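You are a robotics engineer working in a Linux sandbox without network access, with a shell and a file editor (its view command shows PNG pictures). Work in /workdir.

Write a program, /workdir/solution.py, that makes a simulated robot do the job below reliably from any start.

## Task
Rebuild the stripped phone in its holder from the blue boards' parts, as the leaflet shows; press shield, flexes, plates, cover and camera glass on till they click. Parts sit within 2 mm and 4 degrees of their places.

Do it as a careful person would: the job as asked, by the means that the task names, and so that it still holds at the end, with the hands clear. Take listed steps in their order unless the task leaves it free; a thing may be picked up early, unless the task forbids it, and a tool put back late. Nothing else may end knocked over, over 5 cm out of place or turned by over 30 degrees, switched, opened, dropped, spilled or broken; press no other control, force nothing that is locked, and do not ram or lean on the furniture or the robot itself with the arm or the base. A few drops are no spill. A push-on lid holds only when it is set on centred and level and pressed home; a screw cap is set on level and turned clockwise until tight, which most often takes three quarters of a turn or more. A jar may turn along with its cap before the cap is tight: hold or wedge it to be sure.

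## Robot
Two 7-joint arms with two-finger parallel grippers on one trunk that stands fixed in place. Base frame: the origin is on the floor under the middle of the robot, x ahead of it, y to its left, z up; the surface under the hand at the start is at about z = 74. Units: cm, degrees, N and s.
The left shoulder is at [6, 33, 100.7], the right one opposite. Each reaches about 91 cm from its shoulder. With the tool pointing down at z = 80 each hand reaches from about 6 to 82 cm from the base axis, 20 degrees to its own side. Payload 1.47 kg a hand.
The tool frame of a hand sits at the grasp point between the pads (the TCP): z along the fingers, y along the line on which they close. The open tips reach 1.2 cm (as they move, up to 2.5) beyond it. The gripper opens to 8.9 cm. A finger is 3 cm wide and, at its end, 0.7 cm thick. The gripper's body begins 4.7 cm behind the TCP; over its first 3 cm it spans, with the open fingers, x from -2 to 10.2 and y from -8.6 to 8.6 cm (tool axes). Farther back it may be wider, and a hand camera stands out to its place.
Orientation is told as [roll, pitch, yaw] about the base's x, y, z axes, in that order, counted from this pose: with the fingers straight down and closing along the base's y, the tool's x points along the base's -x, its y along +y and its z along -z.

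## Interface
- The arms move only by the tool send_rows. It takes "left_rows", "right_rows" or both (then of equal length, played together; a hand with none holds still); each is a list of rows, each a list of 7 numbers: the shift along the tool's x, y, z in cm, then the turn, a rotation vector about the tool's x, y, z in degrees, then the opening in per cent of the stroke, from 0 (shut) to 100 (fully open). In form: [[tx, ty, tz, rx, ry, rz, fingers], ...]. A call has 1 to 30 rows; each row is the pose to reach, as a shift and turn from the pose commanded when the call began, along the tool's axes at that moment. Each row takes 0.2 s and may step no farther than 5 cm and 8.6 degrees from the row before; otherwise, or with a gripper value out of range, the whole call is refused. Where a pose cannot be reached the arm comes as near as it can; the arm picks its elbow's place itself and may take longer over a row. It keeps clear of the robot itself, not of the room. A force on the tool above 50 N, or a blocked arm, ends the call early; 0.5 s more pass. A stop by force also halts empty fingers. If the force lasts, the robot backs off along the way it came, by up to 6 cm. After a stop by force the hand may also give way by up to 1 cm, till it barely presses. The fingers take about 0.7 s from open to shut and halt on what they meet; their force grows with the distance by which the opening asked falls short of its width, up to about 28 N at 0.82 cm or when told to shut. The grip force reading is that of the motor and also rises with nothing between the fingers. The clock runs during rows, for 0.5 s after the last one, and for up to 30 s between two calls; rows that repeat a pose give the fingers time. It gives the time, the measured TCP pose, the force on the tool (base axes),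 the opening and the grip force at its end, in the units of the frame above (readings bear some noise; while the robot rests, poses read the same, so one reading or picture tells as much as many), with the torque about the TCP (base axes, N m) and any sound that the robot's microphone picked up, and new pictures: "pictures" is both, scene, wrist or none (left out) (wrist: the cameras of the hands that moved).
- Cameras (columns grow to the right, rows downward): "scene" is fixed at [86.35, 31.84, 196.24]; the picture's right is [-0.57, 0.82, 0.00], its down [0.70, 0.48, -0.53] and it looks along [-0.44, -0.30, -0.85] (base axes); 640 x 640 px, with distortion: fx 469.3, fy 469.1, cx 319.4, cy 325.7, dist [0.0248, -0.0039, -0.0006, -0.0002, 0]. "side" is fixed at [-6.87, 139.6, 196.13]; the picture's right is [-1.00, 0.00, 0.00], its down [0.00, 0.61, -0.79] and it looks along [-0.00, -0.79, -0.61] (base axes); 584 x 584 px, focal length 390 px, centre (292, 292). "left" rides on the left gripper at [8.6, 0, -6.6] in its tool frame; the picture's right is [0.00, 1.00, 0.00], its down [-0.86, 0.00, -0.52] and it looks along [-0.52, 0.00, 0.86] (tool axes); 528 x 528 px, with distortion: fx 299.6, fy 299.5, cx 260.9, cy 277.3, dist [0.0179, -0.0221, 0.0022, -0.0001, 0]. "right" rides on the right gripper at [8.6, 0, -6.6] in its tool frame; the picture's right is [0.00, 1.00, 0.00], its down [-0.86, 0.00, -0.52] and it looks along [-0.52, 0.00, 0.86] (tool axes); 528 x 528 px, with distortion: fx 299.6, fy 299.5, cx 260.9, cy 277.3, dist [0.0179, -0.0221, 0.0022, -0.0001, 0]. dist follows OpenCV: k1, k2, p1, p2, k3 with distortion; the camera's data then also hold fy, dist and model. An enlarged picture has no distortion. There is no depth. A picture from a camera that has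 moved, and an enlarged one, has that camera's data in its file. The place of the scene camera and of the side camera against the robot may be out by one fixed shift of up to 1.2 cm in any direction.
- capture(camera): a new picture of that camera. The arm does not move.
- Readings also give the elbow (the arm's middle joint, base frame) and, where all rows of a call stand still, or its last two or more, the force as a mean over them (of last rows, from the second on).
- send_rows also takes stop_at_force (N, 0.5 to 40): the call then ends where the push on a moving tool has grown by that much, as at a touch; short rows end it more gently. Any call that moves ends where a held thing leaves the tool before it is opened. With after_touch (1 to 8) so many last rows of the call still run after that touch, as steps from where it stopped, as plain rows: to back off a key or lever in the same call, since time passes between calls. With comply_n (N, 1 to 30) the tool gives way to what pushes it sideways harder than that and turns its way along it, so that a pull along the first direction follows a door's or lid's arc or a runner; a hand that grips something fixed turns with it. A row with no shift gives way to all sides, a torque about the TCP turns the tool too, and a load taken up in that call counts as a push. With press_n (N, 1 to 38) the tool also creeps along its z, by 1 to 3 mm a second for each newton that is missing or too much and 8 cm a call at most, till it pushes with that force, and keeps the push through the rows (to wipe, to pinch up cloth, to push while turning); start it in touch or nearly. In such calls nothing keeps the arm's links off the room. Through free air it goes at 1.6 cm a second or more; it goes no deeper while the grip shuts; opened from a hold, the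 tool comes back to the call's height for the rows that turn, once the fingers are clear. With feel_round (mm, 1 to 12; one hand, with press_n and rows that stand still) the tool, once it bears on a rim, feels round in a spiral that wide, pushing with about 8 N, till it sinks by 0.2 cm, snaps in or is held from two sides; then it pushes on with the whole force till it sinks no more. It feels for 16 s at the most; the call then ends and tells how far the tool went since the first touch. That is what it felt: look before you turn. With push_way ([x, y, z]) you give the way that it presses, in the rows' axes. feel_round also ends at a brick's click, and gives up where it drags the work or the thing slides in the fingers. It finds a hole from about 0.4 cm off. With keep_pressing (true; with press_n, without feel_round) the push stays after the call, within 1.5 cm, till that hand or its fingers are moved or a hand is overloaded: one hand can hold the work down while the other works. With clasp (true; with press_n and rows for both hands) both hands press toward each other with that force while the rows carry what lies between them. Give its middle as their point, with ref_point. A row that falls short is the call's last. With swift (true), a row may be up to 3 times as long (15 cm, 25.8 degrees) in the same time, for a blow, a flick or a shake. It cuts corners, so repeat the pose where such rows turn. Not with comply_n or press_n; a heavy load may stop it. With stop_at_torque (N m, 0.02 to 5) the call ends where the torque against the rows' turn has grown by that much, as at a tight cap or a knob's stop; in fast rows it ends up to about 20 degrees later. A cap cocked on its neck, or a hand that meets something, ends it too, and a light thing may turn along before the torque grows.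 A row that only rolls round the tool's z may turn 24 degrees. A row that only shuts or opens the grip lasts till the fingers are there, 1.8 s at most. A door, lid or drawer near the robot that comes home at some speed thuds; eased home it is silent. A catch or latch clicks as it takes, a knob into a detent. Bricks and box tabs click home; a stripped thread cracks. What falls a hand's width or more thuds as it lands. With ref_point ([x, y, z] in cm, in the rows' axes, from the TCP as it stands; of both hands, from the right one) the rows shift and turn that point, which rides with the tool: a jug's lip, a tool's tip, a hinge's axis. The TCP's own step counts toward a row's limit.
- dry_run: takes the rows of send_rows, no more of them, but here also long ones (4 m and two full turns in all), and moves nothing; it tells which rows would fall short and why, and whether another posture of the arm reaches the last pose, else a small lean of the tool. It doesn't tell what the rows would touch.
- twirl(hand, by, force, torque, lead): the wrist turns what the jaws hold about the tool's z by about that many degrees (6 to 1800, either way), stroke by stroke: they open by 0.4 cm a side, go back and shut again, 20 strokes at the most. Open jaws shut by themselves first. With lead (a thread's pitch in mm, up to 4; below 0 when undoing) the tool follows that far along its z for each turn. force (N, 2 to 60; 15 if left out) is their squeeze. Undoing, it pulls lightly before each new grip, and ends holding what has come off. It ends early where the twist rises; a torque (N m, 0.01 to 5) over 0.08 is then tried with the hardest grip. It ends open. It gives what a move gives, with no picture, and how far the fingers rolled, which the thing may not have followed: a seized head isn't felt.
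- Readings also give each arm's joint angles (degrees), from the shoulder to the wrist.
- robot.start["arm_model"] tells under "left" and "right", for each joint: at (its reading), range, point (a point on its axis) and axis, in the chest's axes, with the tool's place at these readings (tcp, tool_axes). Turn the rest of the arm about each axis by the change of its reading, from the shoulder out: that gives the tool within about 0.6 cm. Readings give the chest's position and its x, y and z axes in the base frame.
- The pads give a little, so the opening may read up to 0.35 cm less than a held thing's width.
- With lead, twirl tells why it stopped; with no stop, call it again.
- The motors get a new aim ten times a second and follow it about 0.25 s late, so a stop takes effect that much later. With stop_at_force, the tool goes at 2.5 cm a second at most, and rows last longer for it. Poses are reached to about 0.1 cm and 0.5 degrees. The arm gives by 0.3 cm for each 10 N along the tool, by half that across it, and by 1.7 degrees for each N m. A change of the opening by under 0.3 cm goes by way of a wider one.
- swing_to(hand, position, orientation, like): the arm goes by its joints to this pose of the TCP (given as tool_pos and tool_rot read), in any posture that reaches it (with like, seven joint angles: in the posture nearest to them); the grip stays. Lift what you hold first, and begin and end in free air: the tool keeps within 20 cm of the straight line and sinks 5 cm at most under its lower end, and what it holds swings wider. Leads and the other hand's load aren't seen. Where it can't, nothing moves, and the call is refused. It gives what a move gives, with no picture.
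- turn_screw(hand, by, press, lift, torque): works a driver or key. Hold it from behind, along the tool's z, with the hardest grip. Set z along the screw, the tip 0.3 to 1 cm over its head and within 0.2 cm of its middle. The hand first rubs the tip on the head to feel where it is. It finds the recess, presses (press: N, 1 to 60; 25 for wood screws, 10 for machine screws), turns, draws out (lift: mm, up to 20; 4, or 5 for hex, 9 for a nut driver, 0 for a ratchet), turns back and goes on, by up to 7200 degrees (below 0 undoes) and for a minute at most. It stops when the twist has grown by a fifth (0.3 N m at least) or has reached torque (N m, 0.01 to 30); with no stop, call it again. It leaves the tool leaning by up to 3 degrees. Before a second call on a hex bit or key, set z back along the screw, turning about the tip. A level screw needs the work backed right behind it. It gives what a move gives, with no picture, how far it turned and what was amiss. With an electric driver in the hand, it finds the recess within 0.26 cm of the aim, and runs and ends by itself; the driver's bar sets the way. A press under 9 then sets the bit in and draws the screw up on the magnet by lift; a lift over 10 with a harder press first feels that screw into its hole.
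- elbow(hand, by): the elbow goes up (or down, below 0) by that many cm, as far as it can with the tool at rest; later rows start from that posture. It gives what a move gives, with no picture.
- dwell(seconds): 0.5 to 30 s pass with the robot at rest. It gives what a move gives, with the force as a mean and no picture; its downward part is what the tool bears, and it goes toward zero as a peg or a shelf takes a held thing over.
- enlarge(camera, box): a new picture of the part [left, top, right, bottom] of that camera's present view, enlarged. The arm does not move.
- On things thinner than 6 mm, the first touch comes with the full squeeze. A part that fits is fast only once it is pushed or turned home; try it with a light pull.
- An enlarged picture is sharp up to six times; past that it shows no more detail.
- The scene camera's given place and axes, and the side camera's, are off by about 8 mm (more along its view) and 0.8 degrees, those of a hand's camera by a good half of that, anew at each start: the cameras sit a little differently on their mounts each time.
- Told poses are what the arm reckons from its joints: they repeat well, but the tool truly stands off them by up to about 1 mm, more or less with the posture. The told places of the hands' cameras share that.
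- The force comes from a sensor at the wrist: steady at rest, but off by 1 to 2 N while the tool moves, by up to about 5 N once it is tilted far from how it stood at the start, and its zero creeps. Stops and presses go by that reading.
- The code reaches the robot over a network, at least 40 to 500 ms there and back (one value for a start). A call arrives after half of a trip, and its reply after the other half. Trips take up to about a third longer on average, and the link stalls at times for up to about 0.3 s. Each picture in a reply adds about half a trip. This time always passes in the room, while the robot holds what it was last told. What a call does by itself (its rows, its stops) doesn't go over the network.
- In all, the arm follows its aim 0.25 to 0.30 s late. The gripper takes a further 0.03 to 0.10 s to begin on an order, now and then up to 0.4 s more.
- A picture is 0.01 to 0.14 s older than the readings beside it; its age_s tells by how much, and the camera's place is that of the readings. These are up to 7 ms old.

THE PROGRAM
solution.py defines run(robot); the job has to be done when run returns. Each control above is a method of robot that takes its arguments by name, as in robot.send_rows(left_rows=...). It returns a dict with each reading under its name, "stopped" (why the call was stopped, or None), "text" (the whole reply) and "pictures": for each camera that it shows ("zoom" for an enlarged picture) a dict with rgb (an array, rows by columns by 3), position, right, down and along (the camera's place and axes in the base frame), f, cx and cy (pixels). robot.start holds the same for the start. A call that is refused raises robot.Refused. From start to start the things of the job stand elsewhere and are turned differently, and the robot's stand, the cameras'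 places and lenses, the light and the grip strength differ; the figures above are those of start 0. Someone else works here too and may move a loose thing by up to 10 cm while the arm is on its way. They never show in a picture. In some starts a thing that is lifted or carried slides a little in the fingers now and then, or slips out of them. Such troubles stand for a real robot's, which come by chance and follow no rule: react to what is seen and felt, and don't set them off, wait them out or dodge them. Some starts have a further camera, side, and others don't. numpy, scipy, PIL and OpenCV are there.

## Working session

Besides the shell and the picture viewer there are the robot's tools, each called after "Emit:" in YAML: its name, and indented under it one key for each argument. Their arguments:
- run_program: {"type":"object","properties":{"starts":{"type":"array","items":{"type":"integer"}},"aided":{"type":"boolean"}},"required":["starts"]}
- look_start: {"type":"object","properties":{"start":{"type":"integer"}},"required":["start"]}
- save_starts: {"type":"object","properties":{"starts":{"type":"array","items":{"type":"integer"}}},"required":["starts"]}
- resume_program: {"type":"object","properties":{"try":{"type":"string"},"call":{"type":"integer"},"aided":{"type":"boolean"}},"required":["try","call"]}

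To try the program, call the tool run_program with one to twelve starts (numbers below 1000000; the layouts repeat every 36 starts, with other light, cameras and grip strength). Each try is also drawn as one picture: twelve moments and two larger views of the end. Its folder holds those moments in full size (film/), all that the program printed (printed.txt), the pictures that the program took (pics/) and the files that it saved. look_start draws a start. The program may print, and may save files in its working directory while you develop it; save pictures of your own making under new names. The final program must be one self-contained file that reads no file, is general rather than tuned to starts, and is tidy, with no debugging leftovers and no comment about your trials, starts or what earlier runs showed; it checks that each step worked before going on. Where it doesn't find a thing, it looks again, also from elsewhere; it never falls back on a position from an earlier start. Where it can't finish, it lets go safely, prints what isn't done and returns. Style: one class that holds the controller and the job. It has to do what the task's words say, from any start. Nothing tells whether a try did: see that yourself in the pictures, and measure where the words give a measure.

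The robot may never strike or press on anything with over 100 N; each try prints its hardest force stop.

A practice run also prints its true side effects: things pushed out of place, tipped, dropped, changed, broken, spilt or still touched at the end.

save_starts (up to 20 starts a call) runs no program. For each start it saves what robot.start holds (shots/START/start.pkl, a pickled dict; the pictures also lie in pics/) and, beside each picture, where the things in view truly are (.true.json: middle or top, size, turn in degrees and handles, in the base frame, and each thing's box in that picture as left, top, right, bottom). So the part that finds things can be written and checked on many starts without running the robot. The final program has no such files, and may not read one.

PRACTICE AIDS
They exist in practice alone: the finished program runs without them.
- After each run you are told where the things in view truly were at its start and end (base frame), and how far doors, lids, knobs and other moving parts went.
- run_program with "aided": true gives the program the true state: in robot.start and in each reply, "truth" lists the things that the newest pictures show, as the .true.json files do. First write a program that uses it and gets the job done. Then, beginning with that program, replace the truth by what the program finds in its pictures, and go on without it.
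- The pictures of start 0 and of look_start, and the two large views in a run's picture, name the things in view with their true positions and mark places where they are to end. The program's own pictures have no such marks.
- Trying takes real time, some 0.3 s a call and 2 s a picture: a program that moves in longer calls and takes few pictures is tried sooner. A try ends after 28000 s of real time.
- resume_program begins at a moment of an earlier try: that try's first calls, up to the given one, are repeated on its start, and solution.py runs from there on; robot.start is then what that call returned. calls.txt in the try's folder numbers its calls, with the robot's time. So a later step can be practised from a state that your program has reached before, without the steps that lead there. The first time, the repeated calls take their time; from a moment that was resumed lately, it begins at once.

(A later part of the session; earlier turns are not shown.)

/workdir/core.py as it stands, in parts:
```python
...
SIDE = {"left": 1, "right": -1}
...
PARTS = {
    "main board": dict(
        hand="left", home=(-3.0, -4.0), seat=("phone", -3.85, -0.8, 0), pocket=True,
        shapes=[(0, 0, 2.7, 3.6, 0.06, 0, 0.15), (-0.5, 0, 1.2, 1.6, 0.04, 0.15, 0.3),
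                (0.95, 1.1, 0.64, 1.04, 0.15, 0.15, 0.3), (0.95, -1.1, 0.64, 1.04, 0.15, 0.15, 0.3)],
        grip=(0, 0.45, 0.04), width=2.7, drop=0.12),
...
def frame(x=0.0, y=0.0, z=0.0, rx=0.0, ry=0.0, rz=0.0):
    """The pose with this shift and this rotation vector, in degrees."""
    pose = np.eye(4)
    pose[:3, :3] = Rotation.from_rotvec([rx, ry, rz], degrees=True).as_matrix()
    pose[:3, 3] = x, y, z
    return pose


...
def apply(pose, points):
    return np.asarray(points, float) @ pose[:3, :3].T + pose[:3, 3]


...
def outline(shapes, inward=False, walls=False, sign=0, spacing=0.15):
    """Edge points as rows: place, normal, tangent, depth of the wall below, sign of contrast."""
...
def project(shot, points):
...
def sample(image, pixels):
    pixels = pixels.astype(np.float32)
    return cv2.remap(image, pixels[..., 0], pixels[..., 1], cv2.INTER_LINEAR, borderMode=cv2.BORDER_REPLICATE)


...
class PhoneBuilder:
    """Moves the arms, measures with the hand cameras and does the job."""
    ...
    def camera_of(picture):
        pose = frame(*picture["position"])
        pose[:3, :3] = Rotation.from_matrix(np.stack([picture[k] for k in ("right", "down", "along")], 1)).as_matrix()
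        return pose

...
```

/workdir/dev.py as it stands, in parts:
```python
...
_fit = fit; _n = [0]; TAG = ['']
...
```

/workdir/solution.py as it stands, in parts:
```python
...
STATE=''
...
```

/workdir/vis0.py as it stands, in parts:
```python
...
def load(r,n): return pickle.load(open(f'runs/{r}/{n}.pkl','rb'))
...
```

Emit:
run_program:
  starts: [0]

```text
start 0: the program ran to its end; ended at 82 s after 69 calls; force stops 0; side effects: none; picture: runs/013_start0/film.png
truly, at the start (base frame, cm): green main board middle [60.7, 19.8, 75.5], turned -83.0 degrees; blue dock board middle [62.3, -21.3, 75.5], turned -78.0 degrees; ear speaker middle [53.1, 20.0, 75.5], turned -83.0 degrees; front camera middle [53.6, 15.9, 75.6], turned -83.0 degrees; main camera middle [54.1, 11.7, 75.7], turned -83.0 degrees; wide camera middle [58.0, 12.2, 75.7], turned -83.0 degrees; speaker box middle [63.4, -26.6, 75.6], turned -78.0 degrees; coin motor middle [64.2, -30.9, 75.5], turned -78.0 degrees; headphone jack middle [65.1, -34.8, 75.6], turned -78.0 degrees; slim battery middle [68.4, -21.4, 75.5], turned -78.0 degrees; charging coil middle [69.8, -31.5, 75.4], turned -78.0 degrees; chip shield middle [62.2, 13.9, 75.3], turned -83.0 degrees; long flex middle [74.2, -21.4, 75.2], turned -78.0 degrees; battery flex middle [74.8, -31.1, 75.2], turned -78.0 degrees; board cover plate middle [67.7, 19.8, 75.4], turned -83.0 degrees; dock cover plate middle [69.4, 14.2, 75.4], turned -83.0 degrees
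truly, at the end (base frame, cm): green main board middle [60.7, 19.8, 75.5], turned -83.0 degrees; blue dock board middle [62.3, -21.3, 75.5], turned -78.0 degrees; ear speaker middle [53.1, 20.0, 75.5], turned -83.0 degrees; front camera middle [53.6, 15.9, 75.6], turned -83.0 degrees; main camera middle [54.1, 11.7, 75.7], turned -83.0 degrees; wide camera middle [58.0, 12.2, 75.7], turned -83.0 degrees; speaker box middle [63.4, -26.6, 75.6], turned -78.0 degrees; slim battery middle [68.4, -21.4, 75.5], turned -78.0 degrees; charging coil middle [69.8, -31.5, 75.4], turned -78.0 degrees; chip shield middle [62.2, 13.9, 75.3], turned -83.0 degrees; long flex middle [74.2, -21.4, 75.2], turned -78.0 degrees; battery flex middle [74.8, -31.1, 75.2], turned -78.0 degrees; board cover plate middle [67.7, 19.8, 75.4], turned -83.0 degrees; dock cover plate middle [69.4, 14.2, 75.4], turned -83.0 degrees; purple back cover middle [83.1, -23.7, 75.8], turned -78.0 degrees; camera glass middle [75.4, 18.5, 75.5], turned -83.0 degrees
.19 -0.21] -> [-0.08 -0.02  0.03 -0.   -0.   -0.2 ] [45.9, 45.8, -23.7, 92.1, -50.0, 9.5, 82.1]
z1 [ 0.08 -0.05 -0.04 -0.17  0.07  0.04] -> [ 0.07  0.01  0.03 -0.   -0.1  -0.2 ] [45.7, 46.0, -23.6, 91.7, -49.8, 9.5, 81.9]
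z1 [ 0.06  0.01 -0.02 -0.07  0.25  0.1 ] -> [ 0.05  0.06  0.01 -0.21  0.2  -0.01] [45.4, 45.9, -23.1, 91.7, -49.5, 9.8, 81.0]
z1 [ 0.09 -0.03  0.01  0.08  0.28 -0.28] -> [ 0.14 -0.06  0.03  0.07  0.2  -0.23] [45.2, 45.9, -23.0, 91.6, -49.2, 9.7, 80.9]
big [-0.02  0.08 -0.05  0.26 -0.07  0.26] -> [-0.02  0.13 -0.1   0.21 -0.2   0.31] [46.2, 46.2, -24.3, 92.0, -49.9, 8.5, 82.2]
big [-0.1  -0.03 -0.04  0.12 -0.18  0.16] -> [-0.01 -0.13 -0.06  0.14  0.1   0.24] [45.7, 45.9, -23.9, 92.3, -49.7, 8.6, 81.4]
big [ 0.09 -0.07  0.04 -0.35 -0.1  -0.06] -> [ 0.12 -0.1  -0.04 -0.35  0.1   0.05] [45.6, 46.0, -23.5, 91.7, -49.3, 9.7, 80.9]
big [-0.    0.1   0.03 -0.15 -0.18  0.29] -> [-0.02  0.08 -0.05 -0.14 -0.3   0.46] [46.3, 46.1, -24.4, 92.1, -49.8, 8.5, 81.7]
big [ 0.08  0.   -0.02  0.4  -0.15 -0.25] -> [ 0.06 -0.01 -0.08  0.5   0.1  -0.21] [45.7, 46.1, -23.7, 91.9, -49.0, 8.9, 81.4]
big [0.08 0.06 0.02 0.37 0.34 0.2 ] -> [ 0.1   0.07 -0.09  0.21  0.5   0.21] [44.9, 45.9, -22.6, 91.7, -48.5, 9.4, 79.9]
big [ 0.07 -0.05 -0.04  0.14  0.17 -0.27] -> [ 0.05 -0.08 -0.09  0.35  0.1  -0.25] [45.8, 46.1, -23.8, 92.0, -48.9, 9.0, 81.3]
big [-0.02  0.08  0.01  0.06 -0.24  0.02] -> [ 0.07  0.01  0.02  0.   -0.5   0.2 ] [46.8, 46.3, -25.2, 92.1, -49.6, 8.3, 82.2]
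mid [ 0.   -0.08  0.05  0.06 -0.39  0.22] -> [ 0.05 -0.15  0.08  0.   -0.4   0.2 ] [46.6, 46.1, -25.0, 92.3, -49.5, 8.3, 81.8]
mid [ 0.1   0.02 -0.02 -0.25  0.14 -0.24] -> [ 0.04  0.08 -0.04 -0.28  0.2  -0.28] [45.9, 46.1, -23.6, 91.7, -48.6, 9.8, 80.6]
mid [ 0.02  0.02  0.05 -0.34 -0.    0.2 ] -> [ 0.07 -0.02  0.02 -0.42  0.1  -0.02] [46.0, 46.0, -23.8, 91.8, -48.7, 9.6, 80.6]
mid [-0.06 -0.02 -0.04  0.18 -0.33 -0.08] -> [-0.05 -0.08 -0.06  0.28 -0.5  -0.02] [47.1, 46.3, -25.6, 92.5, -49.5, 7.9, 82.6]
mid [ 0.07 -0.01  0.04  0.21  0.33 -0.3 ] -> [ 0.08 -0.01  0.04  0.43  0.4  -0.18] [45.3, 45.9, -23.2, 91.9, -48.2, 9.2, 80.3]
mid [-0.09 -0.09  0.04  0.11 -0.   -0.27] -> [-0.07 -0.13  0.02  0.07 -0.   -0.33] [46.5, 45.9, -24.5, 92.4, -48.9, 8.9, 81.5]
mid [ 0.03 -0.04  0.02 -0.03  0.01  0.23] -> [ 0.19 -0.2  -0.01 -0.14  0.1   0.16] [45.8, 46.0, -24.0, 92.0, -48.7, 8.9, 80.4]
mid [-0.08  0.02 -0.03  0.25 -0.01  0.39] -> [-0.03  0.03 -0.16  0.21  0.2   0.51] [45.9, 46.1, -23.9, 92.3, -48.6, 8.4, 80.5]
```

```bash
cd /workdir; cut -c1-330 runs/013*/printed.txt | sed 's/  */ /g' | head -52
```

```text
0 [0. 0. 0. 0. 0. 0.] -> [-0.05 0. 0.01 0.14 -0.2 -0.16] [46.6, 46.1, -24.7, 92.2, -49.1, 8.8, 81.7]
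ramp [0. 0. 0. 0. 0. 0.2] -> [-0.03 -0.01 -0.02 0.14 -0.2 0.34] [46.4, 46.0, -24.6, 92.3, -49.2, 8.3, 81.4]
ramp [0. 0. 0. 0. 0. 0.4] -> [-0.03 0.01 0. 0.14 -0.2 0.34] [46.4, 46.0, -24.6, 92.3, -49.3, 8.3, 81.4]
ramp [0. 0. 0. 0. 0. 0.6] -> [-0.03 0.01 -0.01 0.14 -0.2 0.34] [46.4, 46.0, -24.6, 92.3, -49.3, 8.3, 81.4]
ramp [0. 0. 0. 0. 0. 0.8] -> [-0.03 -0.01 -0.02 0.07 -0.2 0.77] [46.2, 46.0, -24.5, 92.5, -49.4, 7.8, 81.1]
ramp [0. 0. 0. 0. 0. 1.] -> [-0.03 0. 0. 0.14 -0.2 0.84] [46.2, 46.0, -24.5, 92.5, -49.4, 7.8, 81.1]
ramp [0. 0. 0. 0. 0. 1.2] -> [-0.03 -0.01 -0.02 0.07 -0.2 1.37] [46.0, 45.9, -24.5, 92.6, -49.6, 7.3, 80.8]
reset [0. 0. 0. 0. 0. 0.] -> [-0.02 0.04 0. 0.35 -0. -0.05] [46.1, 46.0, -24.2, 92.2, -48.8, 8.7, 81.3]
ramp [0. 0. 0. 0.2 0. 0. ] -> [ 0. -0.02 -0.04 0.28 -0. -0.02] [46.2, 46.0, -24.3, 92.2, -48.9, 8.7, 81.3]
ramp [0. 0. 0. 0.4 0. 0. ] -> [ 0. -0.02 -0.03 0.28 -0. -0.02] [46.2, 46.0, -24.3, 92.2, -48.9, 8.7, 81.3]
ramp [0. 0. 0. 0.6 0. 0. ] -> [ 0. -0.02 -0.03 0.28 -0. -0.02] [46.2, 46.0, -24.3, 92.2, -48.9, 8.7, 81.3]
ramp [0. 0. 0. 0.8 0. 0. ] -> [-0.01 -0.05 -0.03 0.99 -0.11 -0.01] [46.3, 46.0, -24.7, 92.5, -49.0, 7.8, 82.0]
ramp [0. 0. 0. 1. 0. 0.] -> [ 0. -0.03 -0.03 0.99 -0.11 -0.01] [46.3, 46.0, -24.7, 92.5, -49.0, 7.8, 82.0]
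ramp [0. 0. 0. 1.2 0. 0. ] -> [ 0. -0.04 -0.03 0.99 -0.11 -0.01] [46.3, 46.0, -24.7, 92.5, -49.0, 7.8, 82.0]
reset [0. 0. 0. 0. 0. 0.] -> [-0.03 0.03 -0.01 0.07 0.3 -0.13] [45.8, 45.9, -23.6, 92.1, -48.5, 9.3, 80.6]
ramp [0. 0. 0. 0. 0.2 0. ] -> [ 0. -0.03 -0.02 0.07 0.3 -0.13] [45.8, 45.9, -23.7, 92.0, -48.5, 9.4, 80.6]
ramp [0. 0. 0. 0. 0.4 0. ] -> [ 0. -0.03 -0.01 0.07 0.3 -0.13] [45.8, 45.9, -23.7, 92.0, -48.5, 9.4, 80.6]
ramp [0. 0. 0. 0. 0.6 0. ] -> [ 0. -0.03 -0.01 0.07 0.3 -0.13] [45.8, 45.9, -23.7, 92.0, -48.5, 9.4, 80.6]
ramp [0. 0. 0. 0. 0.8 0. ] -> [ 0.01 -0.02 0.01 -0.21 0.7 -0.21] [45.2, 45.7, -22.7, 91.8, -48.0, 10.2, 79.5]
ramp [0. 0. 0. 0. 1. 0.] -> [-0.02 0.03 -0.01 0.22 1. -0.19] [44.7, 45.6, -22.1, 91.9, -47.6, 10.1, 79.1]
ramp [0. 0. 0. 0. 1.2 0. ] -> [-0.02 0.02 -0.02 0.22 0.9 -0.09] [44.7, 45.6, -22.1, 91.9, -47.6, 10.1, 79.1]
reset [0. 0. 0. 0. 0. 0.] -> [-0.04 0.05 0.06 0.14 -0.1 0.04] [46.5, 46.0, -24.5, 92.2, -48.8, 8.7, 81.3]
x [0.04 0. 0. 0. 0. 0. ] -> [-0.03 0.01 -0.06 0.07 -0.1 -0.03] [46.5, 46.1, -24.6, 92.2, -48.8, 8.7, 81.3]
x [0.08 0. 0. 0. 0. 0. ] -> [ 0.12 -0.03 -0.03 0.07 -0.1 -0.03] [46.2, 46.3, -24.3, 91.9, -48.6, 8.8, 81.0]
x [0.12 0. 0. 0. 0. 0. ] -> [ 0.11 -0.03 -0.02 0.07 -0.1 -0.03] [46.2, 46.3, -24.4, 91.9, -48.6, 8.8, 81.1]
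x [0.16 0. 0. 0. 0. 0. ] -> [ 0.11 -0.03 -0.02 0.07 -0.1 -0.03] [46.2, 46.3, -24.4, 91.9, -48.6, 8.8, 81.1]
x [0.2 0. 0. 0. 0. 0. ] -> [ 0.18 0.03 -0.07 0.07 -0.1 -0.03] [46.1, 46.4, -24.2, 91.6, -48.5, 8.9, 80.8]
z.2 [ 0.03 -0.05 -0.05 -0.39 0.25 0.33] -> [ 0.02 -0.04 -0.03 -0.21 0.3 0.49] [45.6, 45.9, -23.6, 92.1, -48.5, 9.0, 79.8]
z.2 [ 0.02 0.05 0. 0.35 0.25 -0.4 ] -> [ 0.05 0.07 0.05 0.5 0.2 -0.31] [45.9, 46.0, -23.8, 91.9, -48.1, 9.1, 80.7]
z.2 [ 0.07 -0.09 0.02 -0.26 0.29 0.03] -> [ 0.09 -0.11 0.07 -0.21 0.4 0.19] [45.5, 45.8, -23.4, 92.0, -48.2, 9.4, 79.6]
z.2 [-0.04 -0.02 -0.05 -0.3 0.14 0.12] -> [ 0. -0.01 -0.07 -0.29 0.4 0.12] [45.8, 46.0, -23.6, 92.0, -48.2, 9.3, 79.9]
z.2 [ 0.02 -0.02 0.05 0.38 0.15 0.12] -> [ 0. -0.02 0.1 0.5 0.2 0.19] [45.8, 45.8, -23.8, 92.3, -48.3, 8.6, 80.3]
z.2 [ 0.04 -0.02 -0.04 0.18 0.02 -0.15] -> [ 0.07 -0.08 -0.05 -0. -0. -0.4 ] [46.5, 46.2, -24.6, 92.0, -48.4, 9.0, 81.1]
z.2 [-0. 0.08 0.04 -0.11 0.06 -0.14] -> [-0.01 0.05 0.04 -0. -0. -0.4 ] [46.6, 46.1, -24.5, 92.0, -48.3, 9.2, 81.1]
z.2 [ 0.02 -0.03 -0.01 0.31 -0.22 0.1 ] -> [ 0.01 0. 0.03 0.35 -0.4 0.25] [46.9, 46.2, -25.3, 92.4, -48.9, 7.9, 81.7]
z.5 [-0.08 0.07 0.03 -0.21 0.3 -0.35] -> [-0.08 0.05 0.06 -0.28 0.3 -0.38] [46.2, 45.9, -23.8, 92.0, -47.9, 9.9, 80.1]
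z.5 [-0.03 -0.07 -0. 0.24 -0.22 -0.36] -> [-0.05 -0.05 0.04 0.21 -0.3 -0.29] [47.1, 46.2, -25.4, 92.4, -48.7, 8.5, 81.8]
z.5 [-0.02 -0.06 -0.04 0.06 -0.16 0.14] -> [-0.05 -0.04 0.01 0.14 -0.3 0.14] [47.0, 46.2, -25.4, 92.5, -48.8, 8.1, 81.6]
z.5 [-0.06 0.09 -0.01 -0.32 0.1 0.34] -> [-0.04 0.06 -0.02 -0.07 0.1 0.23] [46.4, 46.1, -24.3, 92.1, -48.2, 9.0, 80.4]
z.5 [-0.01 0.09 -0. -0.06 0.1 0.4 ] -> [-0.02 0.09 0.02 -0.14 0.1 0.16] [46.4, 46.1, -24.3, 92.1, -48.2, 9.0, 80.4]
z.5 [ 0.09 -0.01 0.03 -0. 0.02 0.23] -> [ 0.08 0. 0.1 -0.14 0.1 0.16] [46.2, 46.0, -24.2, 92.0, -48.0, 9.0, 80.1]
z.5 [-0.02 0.05 0.02 0.35 -0.31 0.18] -> [ 0. 0.07 0.04 0.21 -0.3 0.21] [45.8, 45.9, -23.8, 92.0, -50.9, 8.9, 82.8]
z.5 [ 0.09 0.09 -0.05 0.29 0.38 0.37] -> [ 0.09 -0.01 -0.06 0.28 0.4 0.18] [44.5, 45.8, -22.2, 91.6, -49.9, 9.5, 81.1]
z1 [-0.07 0.09 0.04 0.26 -0.02 -0.21] -> [-0.08 0.05 0.06 -0. -0. -0.2 ] [45.7, 45.7, -23.4, 92.0, -50.3, 9.7, 82.3]
z1 [ 0.06 0.08 -0.02 0.03 -0.05 0.34] -> [ 0.07 0.09 0. 0. -0. 0.2 ] [45.3, 46.0, -23.1, 91.7, -50.2, 9.3, 81.7]
z1 [-0.09 0.05 0.01 -0.38 0.18 -0.39] -> [-0.11 0.06 -0.03 -0.28 0.4 -0.28] [45.2, 45.7, -22.6, 91.8, -49.6, 10.4, 81.2]
z1 [ 0.05 0. 0.04 -0.35 0.27 -0.35] -> [ 0.08 -0.04 0.16 -0.28 0.3 -0.28] [45.0, 45.6, -22.5, 91.7, -49.4, 10.4, 80.7]
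z1 [-0.03 -0.01 0.05 0.05 -0.19 -0.21] -> [-0.08 -0.02 0.03 -0. -0. -0.2 ] [45.9, 45.8, -23.7, 92.1, -50.0, 9.5, 82.1]
z1 [ 0.08 -0.05 -0.04 -0.17 0.07 0.04] -> [ 0.07 0.01 0.03 -0. -0.1 -0.2 ] [45.7, 46.0, -23.6, 91.7, -49.8, 9.5, 81.9]
z1 [ 0.06 0.01 -0.02 -0.07 0.25 0.1 ] -> [ 0.05 0.06 0.01 -0.21 0.2 -0.01] [45.4, 45.9, -23.1, 91.7, -49.5, 9.8, 81.0]
z1 [ 0.09 -0.03 0.01 0.08 0.28 -0.28] -> [ 0.14 -0.06 0.03 0.07 0.2 -0.23] [45.2, 45.9, -23.0, 91.6, -49.2, 9.7, 80.9]
big [-0.02 0.08 -0.05 0.26 -0.07 0.26] -> [-0.02 0.13 -0.1 0.21 -0.2 0.31] [46.2, 46.2, -24.3, 92.0, -49.9, 8.5, 82.2]
```

```bash
cd /workdir; cat > tmp/m.py <<'E'
import re,numpy as np
np.set_printoptions(suppress=True,precision=2,linewidth=200,floatmode='fixed',sign=' ')
M=np.array([[.82,.57,0],[-.57,.82,0],[0,0,1]]); prev=None
for l in open('runs/013_start0/printed.txt'):
    m=re.findall(r'\[([^\]]*)\]',l)
    if len(m)<3: continue
    c,r=[np.array(x.split(),float).reshape(2,3)@M.T for x in m[:2]]
    if prev is not None: print(l.split()[0].ljust(5),'err',(r-c).ravel(),'step/q',((r-prev)/[[.1],[.5]]).ravel().round(1))
    prev=r
E
python3 tmp/m.py | sed 's/  */ /g' | sed -n '1,50p'
```

```text
ramp err [-0.03 0.01 -0.02 0.00 -0.24 0.14] step/q [ 0.10 -0.20 -0.30 0.00 0.00 1.00]
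ramp err [-0.02 0.03 0.00 0.00 -0.24 -0.06] step/q [ 0.10 0.20 0.20 0.00 0.00 0.00]
ramp err [-0.02 0.03 -0.01 0.00 -0.24 -0.26] step/q [ 0.00 0.00 -0.10 0.00 0.00 0.00]
ramp err [-0.03 0.01 -0.02 -0.06 -0.20 -0.03] step/q [-0.10 -0.20 -0.10 -0.10 0.10 0.90]
ramp err [-0.02 0.02 0.00 0.00 -0.24 -0.16] step/q [ 0.10 0.10 0.20 0.10 -0.10 0.10]
ramp err [-0.03 0.01 -0.02 -0.06 -0.20 0.17] step/q [-0.10 -0.10 -0.20 -0.10 0.10 1.10]
reset err [ 0.01 0.04 0.00 0.29 -0.20 -0.05] step/q [ 0.40 0.40 0.20 0.70 0.00 -2.80]
ramp err [-0.01 -0.02 -0.04 0.07 -0.05 -0.02] step/q [-0.20 -0.60 -0.40 -0.10 0.10 0.10]
ramp err [-0.01 -0.02 -0.03 -0.10 0.07 -0.02] step/q [ 0.00 0.00 0.10 0.00 0.00 0.00]
ramp err [-0.01 -0.02 -0.03 -0.26 0.18 -0.02] step/q [ 0.00 0.00 0.00 0.00 0.00 0.00]
ramp err [-0.04 -0.04 -0.03 0.09 -0.20 -0.01] step/q [-0.30 -0.20 0.00 1.00 -1.00 0.00]
ramp err [-0.02 -0.02 -0.03 -0.07 -0.08 -0.01] step/q [ 0.20 0.10 0.00 0.00 0.00 0.00]
ramp err [-0.02 -0.03 -0.03 -0.23 0.03 -0.01] step/q [-0.10 -0.10 0.00 0.00 0.00 0.00]
reset err [-0.01 0.04 -0.01 0.23 0.21 -0.13] step/q [ 0.20 0.70 0.20 -1.00 1.70 -0.20]
ramp err [-0.02 -0.02 -0.02 0.11 0.04 -0.13] step/q [-0.10 -0.70 -0.10 0.00 0.00 0.00]
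ramp err [-0.02 -0.02 -0.01 0.00 -0.12 -0.13] step/q [ 0.00 0.00 0.10 0.00 0.00 0.00]
ramp err [-0.02 -0.02 -0.01 -0.11 -0.29 -0.13] step/q [ 0.00 0.00 0.00 0.00 0.00 0.00]
ramp err [-0.00 -0.02 0.01 -0.23 0.04 -0.21] step/q [ 0.10 0.00 0.20 -0.00 1.00 -0.20]
ramp err [ 0.00 0.04 -0.01 0.18 -0.13 -0.19] step/q [ 0.00 0.60 -0.20 1.00 0.00 0.00]
ramp err [-0.00 0.03 -0.02 0.01 -0.37 -0.09] step/q [-0.10 -0.10 -0.10 -0.10 -0.20 0.20]
reset err [-0.00 0.06 0.06 0.06 -0.16 0.04] step/q [ 0.00 0.40 0.80 -1.30 -1.50 0.30]
x err [-0.05 0.05 -0.06 0.00 -0.12 -0.03] step/q [-0.10 -0.40 -1.20 -0.10 0.10 -0.10]
x err [ 0.02 -0.05 -0.03 0.00 -0.12 -0.03] step/q [ 1.00 -1.20 0.30 0.00 0.00 0.00]
x err [-0.03 -0.02 -0.02 0.00 -0.12 -0.03] step/q [-0.10 0.10 0.10 0.00 0.00 0.00]
x err [-0.06 0.00 -0.02 0.00 -0.12 -0.03] step/q [ 0.00 0.00 0.00 0.00 0.00 0.00]
x err [ 0.00 0.04 -0.07 0.00 -0.12 -0.03] step/q [ 0.90 0.10 -0.50 0.00 0.00 0.00]
z.2 err [-0.00 0.01 0.02 0.18 -0.06 0.16] step/q [-1.70 0.30 0.40 -0.00 1.00 1.00]
z.2 err [ 0.04 -0.00 0.05 0.09 -0.13 0.09] step/q [ 0.90 0.70 0.80 1.10 -1.00 -1.60]
z.2 err [ 0.00 -0.03 0.05 0.10 0.06 0.16] step/q [-0.70 -1.70 0.20 -0.90 1.10 1.00]
z.2 err [ 0.04 -0.01 -0.02 0.16 0.21 0.00] step/q [-0.20 1.30 -1.40 -0.10 0.10 -0.10]
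z.2 err [-0.02 0.01 0.05 0.13 -0.03 0.07] step/q [-0.10 -0.10 1.70 1.10 -1.20 0.10]
z.2 err [-0.01 -0.07 -0.01 -0.16 0.09 -0.25] step/q [ 0.20 -0.90 -1.50 -1.00 0.20 -1.20]
z.2 err [-0.03 -0.02 0.00 0.06 -0.11 -0.26] step/q [ 0.10 1.50 0.90 0.00 0.00 0.00]
z.2 err [ 0.01 0.03 0.04 -0.07 -0.17 0.15] step/q [-0.10 -0.50 -0.10 0.10 -1.10 1.30]
z.5 err [-0.01 -0.02 0.03 -0.06 0.04 -0.03] step/q [-0.50 0.90 0.30 -0.20 1.90 -1.30]
z.5 err [-0.01 0.03 0.04 -0.07 -0.05 0.07] step/q [-0.30 -1.00 -0.20 0.10 -1.50 0.20]
z.5 err [-0.01 0.03 0.05 -0.01 -0.16 0.00] step/q [ 0.10 0.10 -0.30 -0.10 0.10 0.90]
z.5 err [-0.00 -0.04 -0.01 0.20 -0.14 -0.11] step/q [ 0.70 0.80 -0.30 0.10 0.90 0.20]
z.5 err [-0.01 0.01 0.02 -0.07 0.05 -0.24] step/q [ 0.30 0.10 0.40 -0.10 0.10 -0.10]
z.5 err [-0.00 0.01 0.07 -0.07 0.15 -0.07] step/q [ 0.30 -1.30 0.80 0.00 0.00 0.00]
z.5 err [ 0.03 0.01 0.02 -0.11 0.09 0.03] step/q [-0.30 1.00 -0.60 0.10 -1.10 0.10]
z.5 err [-0.06 -0.08 -0.01 0.00 0.02 -0.19] step/q [ 0.30 -1.20 -1.00 0.90 1.10 -0.10]
z1 err [-0.03 -0.03 0.02 -0.20 0.16 0.01] step/q [-1.10 1.50 1.20 -0.90 -0.30 -0.80]
z1 err [ 0.01 0.00 0.02 0.00 0.06 -0.14] step/q [ 1.50 -0.50 -0.60 0.00 0.00 0.80]
z1 err [-0.01 0.02 -0.04 0.21 0.12 0.11] step/q [-1.60 0.80 -0.30 -0.00 1.00 -1.00]
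z1 err [ 0.00 -0.05 0.12 0.07 -0.02 0.07] step/q [ 1.00 -1.90 1.90 -0.10 -0.20 0.00]
z1 err [-0.05 0.02 -0.02 0.07 0.18 0.01] step/q [-1.20 1.10 -1.30 0.10 -0.80 0.20]
z1 err [ 0.03 0.05 0.07 0.04 -0.24 -0.24] step/q [ 1.40 -0.60 0.00 -0.10 -0.20 0.00]
z1 err [ 0.02 0.05 0.03 -0.14 0.04 -0.11] step/q [ 0.10 0.50 -0.20 -0.00 0.70 0.40]
z1 err [ 0.02 -0.05 0.02 -0.05 -0.06 0.05] step/q [ 0.10 -1.50 0.20 0.50 -0.30 -0.40]
```

```bash
cd /workdir
cat > mont.py <<'E'
# python3 mont.py cols size files...
import sys,cv2,numpy as np,os
c,s=int(sys.argv[1]),int(sys.argv[2]); ims=[]
for f in sys.argv[3:]:
    im=cv2.imread(f)
    for k in range(max(1,round(im.shape[1]/im.shape[0]))):
        w=im.shape[0]; a=cv2.resize(im[:,k*w:(k+1)*w] if im.shape[1]>=1.9*w else im,(s,s),interpolation=cv2.INTER_AREA); cv2.putText(a,os.path.basename(f)[:-4],(3,14),0,.5,(0,255,255),1); ims.append(a)
ims+=[ims[0]*0]*(-len(ims)%c)
cv2.imwrite('/workdir/tmp/a.png',np.vstack([np.hstack(ims[i:i+c]) for i in range(0,len(ims),c)]))
E
cd runs/012*; python3 ../../mont.py 3 640 f011* f016* f025* f023* f031* f033*
```

```text
Traceback (most recent call last):
  File "/workdir/runs/012_start0/../../mont.py", line 6, in <module>
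    for k in range(max(1,round(im.shape[1]/im.shape[0]))):
                               ^^^^^^^^
AttributeError: 'NoneType' object has no attribute 'shape'
```

View /workdir/tmp/a.png

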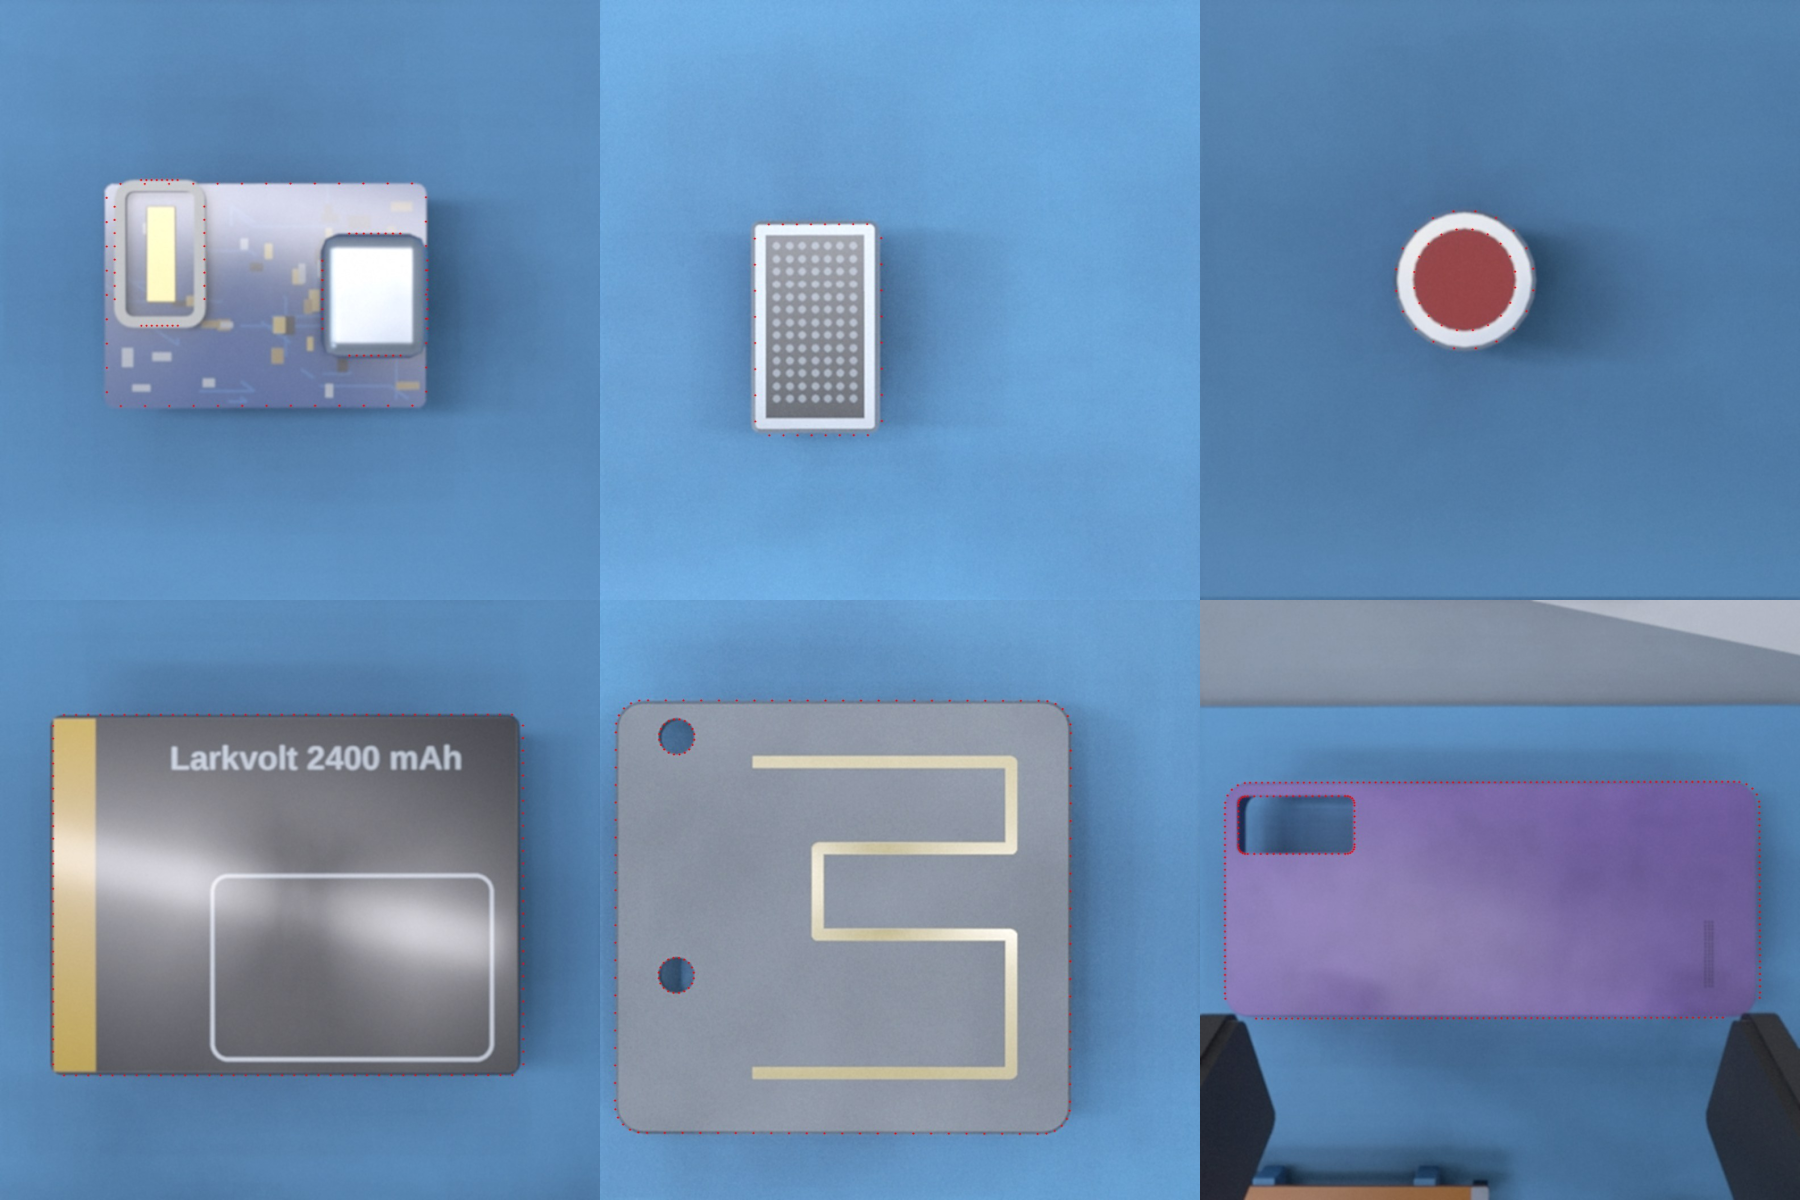

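```bash
cd /workdir; sed -i "s/for f in sys.argv\[3:\]:/for f in [f for f in sys.argv[3:] if not f.endswith('.pkl')]:/" mont.py; cd runs/012*; python3 ../../mont.py 3 600 f011* f016* f025* f023* f031* f033*
```

```text
(no output)
```

View /workdir/tmp/a.png

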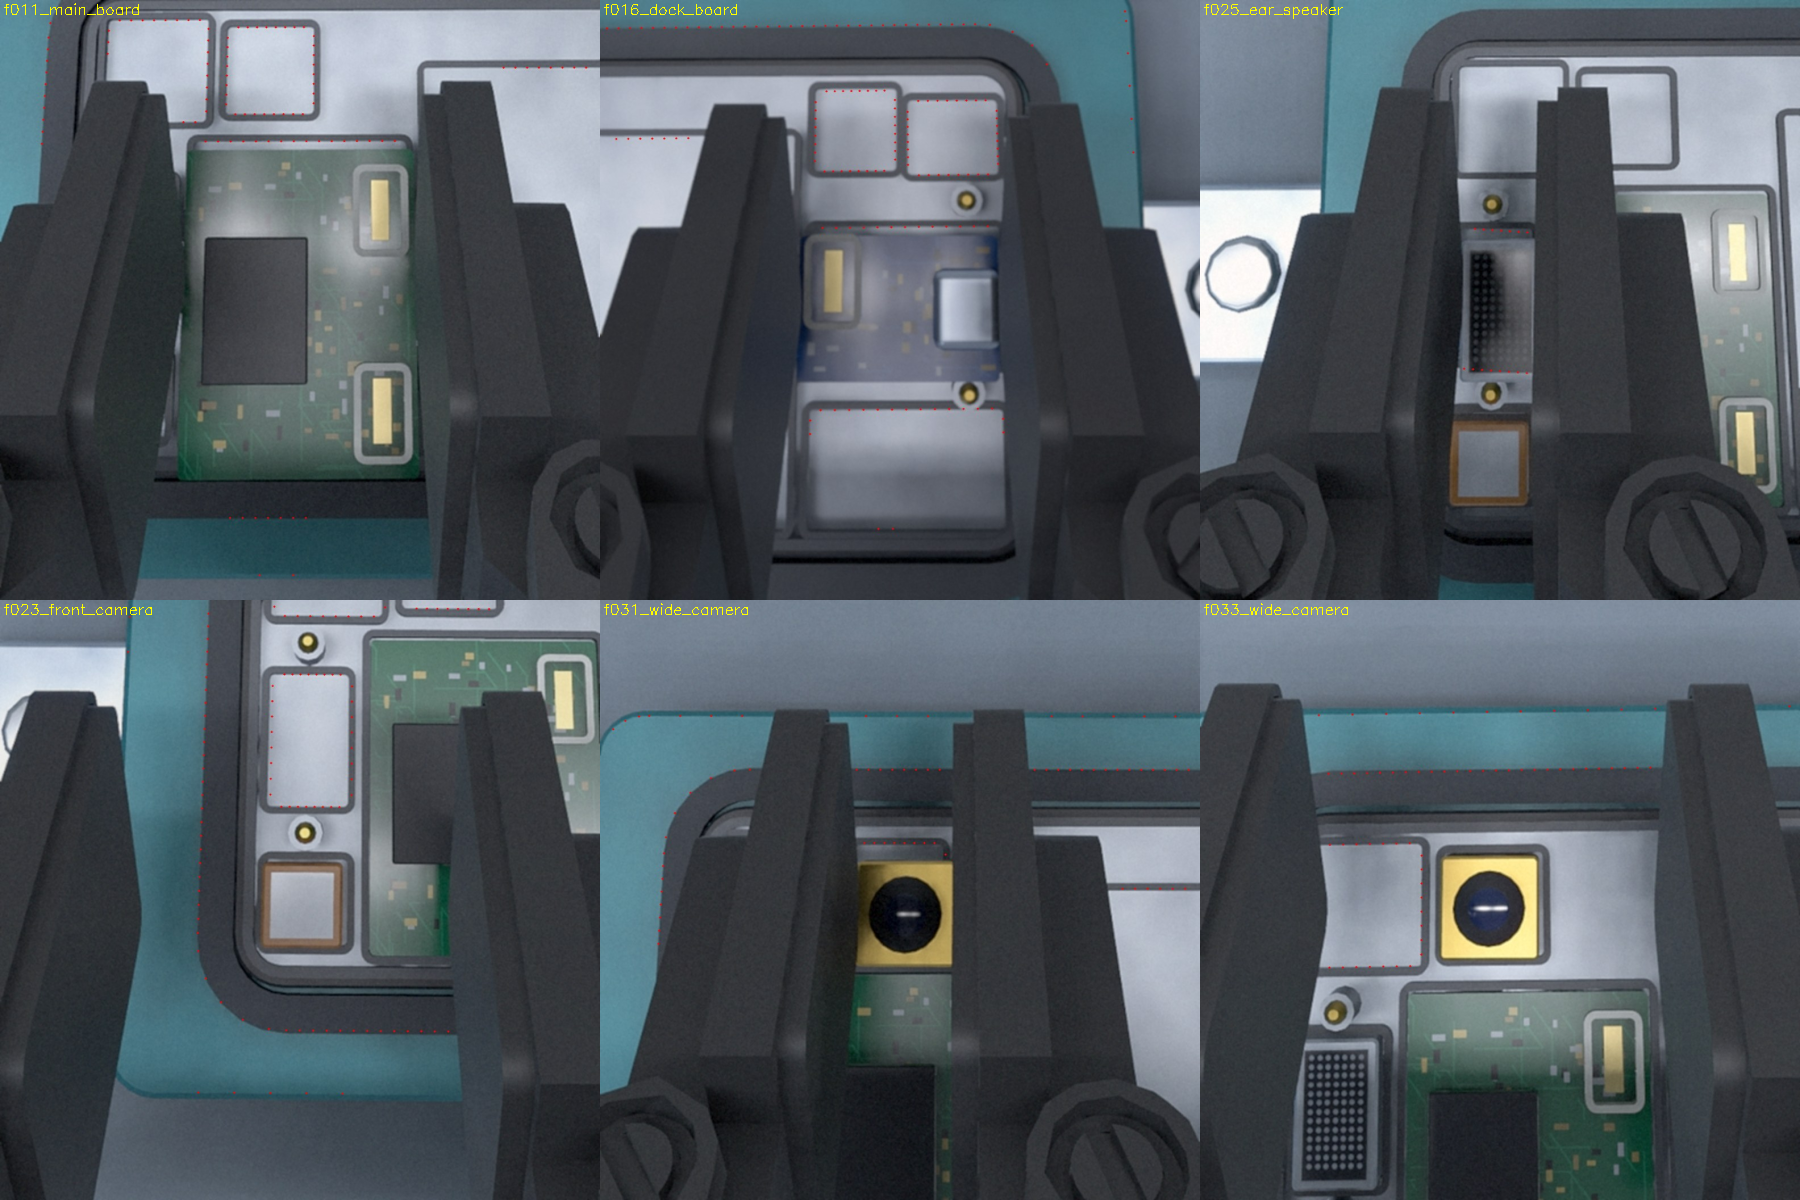

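```bash
cd /workdir; cat > off.py <<'E'
# offline helpers
import sys,os,glob; sys.path.insert(0,'/workdir')
exec(open('/workdir/core.py').read()); STATE=''; exec(open('/workdir/dev.py').read())
def loadfit(pat):
    f=sorted(glob.glob('/workdir/runs/'+pat+'.pkl'))[0] if not os.path.exists(pat) else pat
    ss,*rest=pickle.load(open(f,'rb'))
    return ([Record(**{**s,'image':np.sqrt(s['image'].astype('f4')/255)}) for s in ss],*rest)
def oldshot(r,n,fix):
    p=pickle.load(open(f'/workdir/runs/{r}_start0/{n}.pkl','rb'))
    return Record(image=np.sqrt(p['rgb'].astype('f4')/255),blocks=[],camera=PhoneBuilder.camera_of(p)@frame(*fix),dist=p.get('dist',np.zeros(5)),focal=np.array([p['f'],p.get('fy',p['f'])]),centre=np.array([p['cx'],p['cy']]))
def rect(sh,pose,w,h,res,z=0):
    g=np.dstack(np.meshgrid(np.arange(-w/2,w/2,1/res),np.arange(h/2,-h/2,-1/res),[z])); return sample(sh.image,project(sh,apply(pose,g)))
def peaks(sh,pose,z,axis,span,at,half,thr=.012):
    s=np.arange(span[0],span[1],.004); t=np.linspace(at-half,at+half,15); g=np.zeros((15,len(s),3)); g[...,axis]=s; g[...,1-axis]=t[:,None]; g[...,2]=z
    p=sample(sh.image,project(sh,apply(pose,g))).mean(0); d=gaussian_filter1d(p,1.5,axis=0,order=1)*2.5; m=np.linalg.norm(d,axis=1)
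    return ' '.join(f'{s[i]:.3f}({np.sign(d[i].sum())*m[i]*100:+.0f})' for i in range(2,len(s)-2) if m[i]==m[max(i-3,0):i+4].max() and m[i]>thr)
SHORT=dict(zip(PARTS,'board dock front ear wide main motor jack speaker battery shield coil bflex long dplate bplate cover glass'.split()))
E
cat > tmp/m.py <<'E'
exec(open('/workdir/off.py').read())
FIX={h:np.load(f'tmp/fix_{h}.npy')[:6] for h in SIDE}
BD={'left':frame(65.1,17.38,74.5,rz=-83),'right':frame(74.716,-25.354,74.5,rz=-78)}
for nm,p in PARTS.items():
    h=p['hand']; sh=oldshot('007' if h=='left' else '006',SHORT[nm]+'_topz',FIX[h])
    pose,q=_fit([sh],outline(p['shapes']),BD[h]@frame(*p['home'],.8),(.5,.5,0,0,0,2),(1,1,0,0,0,.3)); b=p['shapes'][0]
    print(nm,b[2:4],'q',round(q,2))
    for ax in (0,1):
        L=b[2+ax]/2; at={'battery':(-.9,.8),'main board':(0,.2)}.get(nm,(0,0))[ax]; k=1.0 if nm in('battery','speaker box','long flex','battery flex') and ax==0 else .35
        print('   ','uv'[ax],peaks(sh,pose,b[6],ax,(-L-.1,-L+k),at,.08),' | ',peaks(sh,pose,b[6],ax,(L-k,L+.1),at,.08))
E
python3 tmp/m.py
```

```text
main board (2.7, 3.6) q 0.99
    u -1.358(+12) -1.118(-23) -1.094(+8)  |  1.200(-1) 1.252(+2) 1.272(-2) 1.356(-18)
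    v -1.804(-8) -1.712(+3)  |  1.806(-11)
dock board (2.3, 1.6) q 0.64
    u -1.166(+10) -1.098(+9) -1.018(-16) -0.990(+3) -0.970(+3) -0.862(+13)  |  1.052(-18) 1.132(-5) 1.160(-8)
    v -0.880(-2) -0.848(-2) -0.816(+7) -0.500(+2)  |  0.478(+1) 0.802(-23)
front camera (0.9, 0.9) q 1.0
    u -0.450(-13) -0.422(+12) -0.354(+16)  |  0.352(-15) 0.424(-14) 0.460(-13)
    v -0.534(-1) -0.510(-2) -0.454(+13) -0.422(+11) -0.354(+15)  |  0.352(-15) 0.424(-11) 0.452(+13)
ear speaker (0.9, 1.5) q 0.72
    u -0.478(+9) -0.450(+20) -0.374(-25) -0.322(+6) -0.274(-6) -0.226(+7) -0.178(-7) -0.138(+6)  |  0.132(+7) 0.180(-6) 0.228(+6) 0.272(-6) 0.328(+25) 0.400(-25) 0.440(-13)
    v -0.794(-1) -0.734(+6) -0.702(+20) -0.626(-27) -0.514(+8) -0.466(-7) -0.426(+7)  |  0.440(-5) 0.480(+5) 0.524(-4) 0.576(+5) 0.620(-4) 0.672(+18) 0.748(-24)
wide camera (1.1, 1.1) q 1.0
    u -0.526(+27) -0.406(-38) -0.242(+8)  |  0.208(-8) 0.388(+37) 0.436(+2) 0.520(-27) 0.552(-12)
    v -0.526(+33) -0.398(-39) -0.230(+4)  |  0.216(+4) 0.392(+37) 0.524(-32) 0.548(+14)
main camera (1.3, 1.3) q 0.88
    u -0.658(+5) -0.630(+22) -0.510(-38)  |  0.488(+34) 0.536(+2) 0.620(-20) 0.648(-13)
    v -0.738(-1) -0.714(-2) -0.654(+7) -0.626(+19) -0.502(-36)  |  0.496(+38) 0.624(-24) 0.652(+4)
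coin motor (0.98, 0.98) q 0.55
    u -0.474(+25) -0.358(-26)  |  0.352(+26) 0.472(-20) 0.500(-13)
    v -0.470(+19) -0.354(-25)  |  0.356(+25) 0.472(-24)
headphone jack (1.1, 0.9) q 1.0
    u -0.558(+13) -0.494(+2)  |  0.300(-15) 0.344(+2) 0.492(+9) 0.520(-7) 0.552(-19)
    v -0.530(-2) -0.498(-2) -0.454(+17) -0.418(+4)  |  0.460(-14)
speaker box (2.3, 1.3) q 1.0
    u -1.150(-19) -1.126(+11) -1.054(+14) -0.970(+10)  |  0.254(-13) 0.546(+7) 0.922(-5) 1.054(-23) 1.126(-10) 1.150(+10)
    v -0.730(-2) -0.702(-2) -0.650(-9) -0.622(+8) -0.554(+8) -0.438(+9)  |  0.432(-4) 0.556(-24) 0.624(-11) 0.648(+16)
battery (6.0, 4.6) q 0.79
    u -3.040(-8) -3.004(+12) -2.452(-7)  |  2.576(+8) 2.632(-9) 2.932(-9) 2.968(+4)
    v -2.300(-7) -2.268(+4) -2.132(+15) -2.068(-15)  |  2.270(-4) 2.298(+6)
chip shield (1.46, 1.86) q 1.0
    u -0.726(+37)  |  0.724(-33)
    v -0.922(+30)  |  0.928(-34)
charging coil (3.4, 2.3) q 1.0
    u -1.708(+18) -1.500(+3) -1.440(-3) -1.380(+3)  |  1.382(-6) 1.438(+6) 1.502(-6) 1.706(-15)
    v -1.150(+5) -1.014(+9) -0.950(-9) -0.914(+9) -0.846(-8) -0.810(+8)  |  0.812(-9) 0.852(+8) 0.920(-8) 0.952(+8) 1.016(-8) 1.156(-5)
battery flex (2.2, 0.85) q 0.94
    u -1.108(+24) -0.648(-21)  |  0.588(+18) 1.012(-17) 1.112(-11)
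    v -0.429(+11)  |  0.431(-10)
long flex (7.85, 0.85) q 1.0
    u -3.929(+12) -3.461(-11)  |  3.453(+11) 3.925(-12)
    v -0.433(+6)  |  0.431(-6)
dock plate (2.4, 5.3) q 1.0
    u -1.200(-12) -1.176(+13)  |  1.178(-13) 1.202(+10)
    v -2.650(-15) -2.626(+11)  |  2.628(-10) 2.652(+14)
board plate (4.1, 3.9) q 0.71
    u -2.026(+7)  |  2.032(-12)
    v -1.958(-5) -1.934(+8)  |  1.920(-8) 1.948(+5)
back cover (13.6, 6.0) q 0.65
    u -6.772(+2)  |  6.706(-2)
    v -2.924(+3)  |  2.950(-2) 2.978(-1) 3.006(+1)
camera glass (3.28, 1.78) q 0.88
    u -1.584(+24)  |  1.622(+13) 1.638(-18) 1.674(-5)
    v -0.914(-4) -0.882(+24) -0.842(+2) -0.810(+2) -0.690(-2) -0.666(-2) -0.638(-2) -0.550(-7)  |  0.832(+30) 0.856(-8) 0.888(-12) 0.912(+3) 0.932(+2)
```

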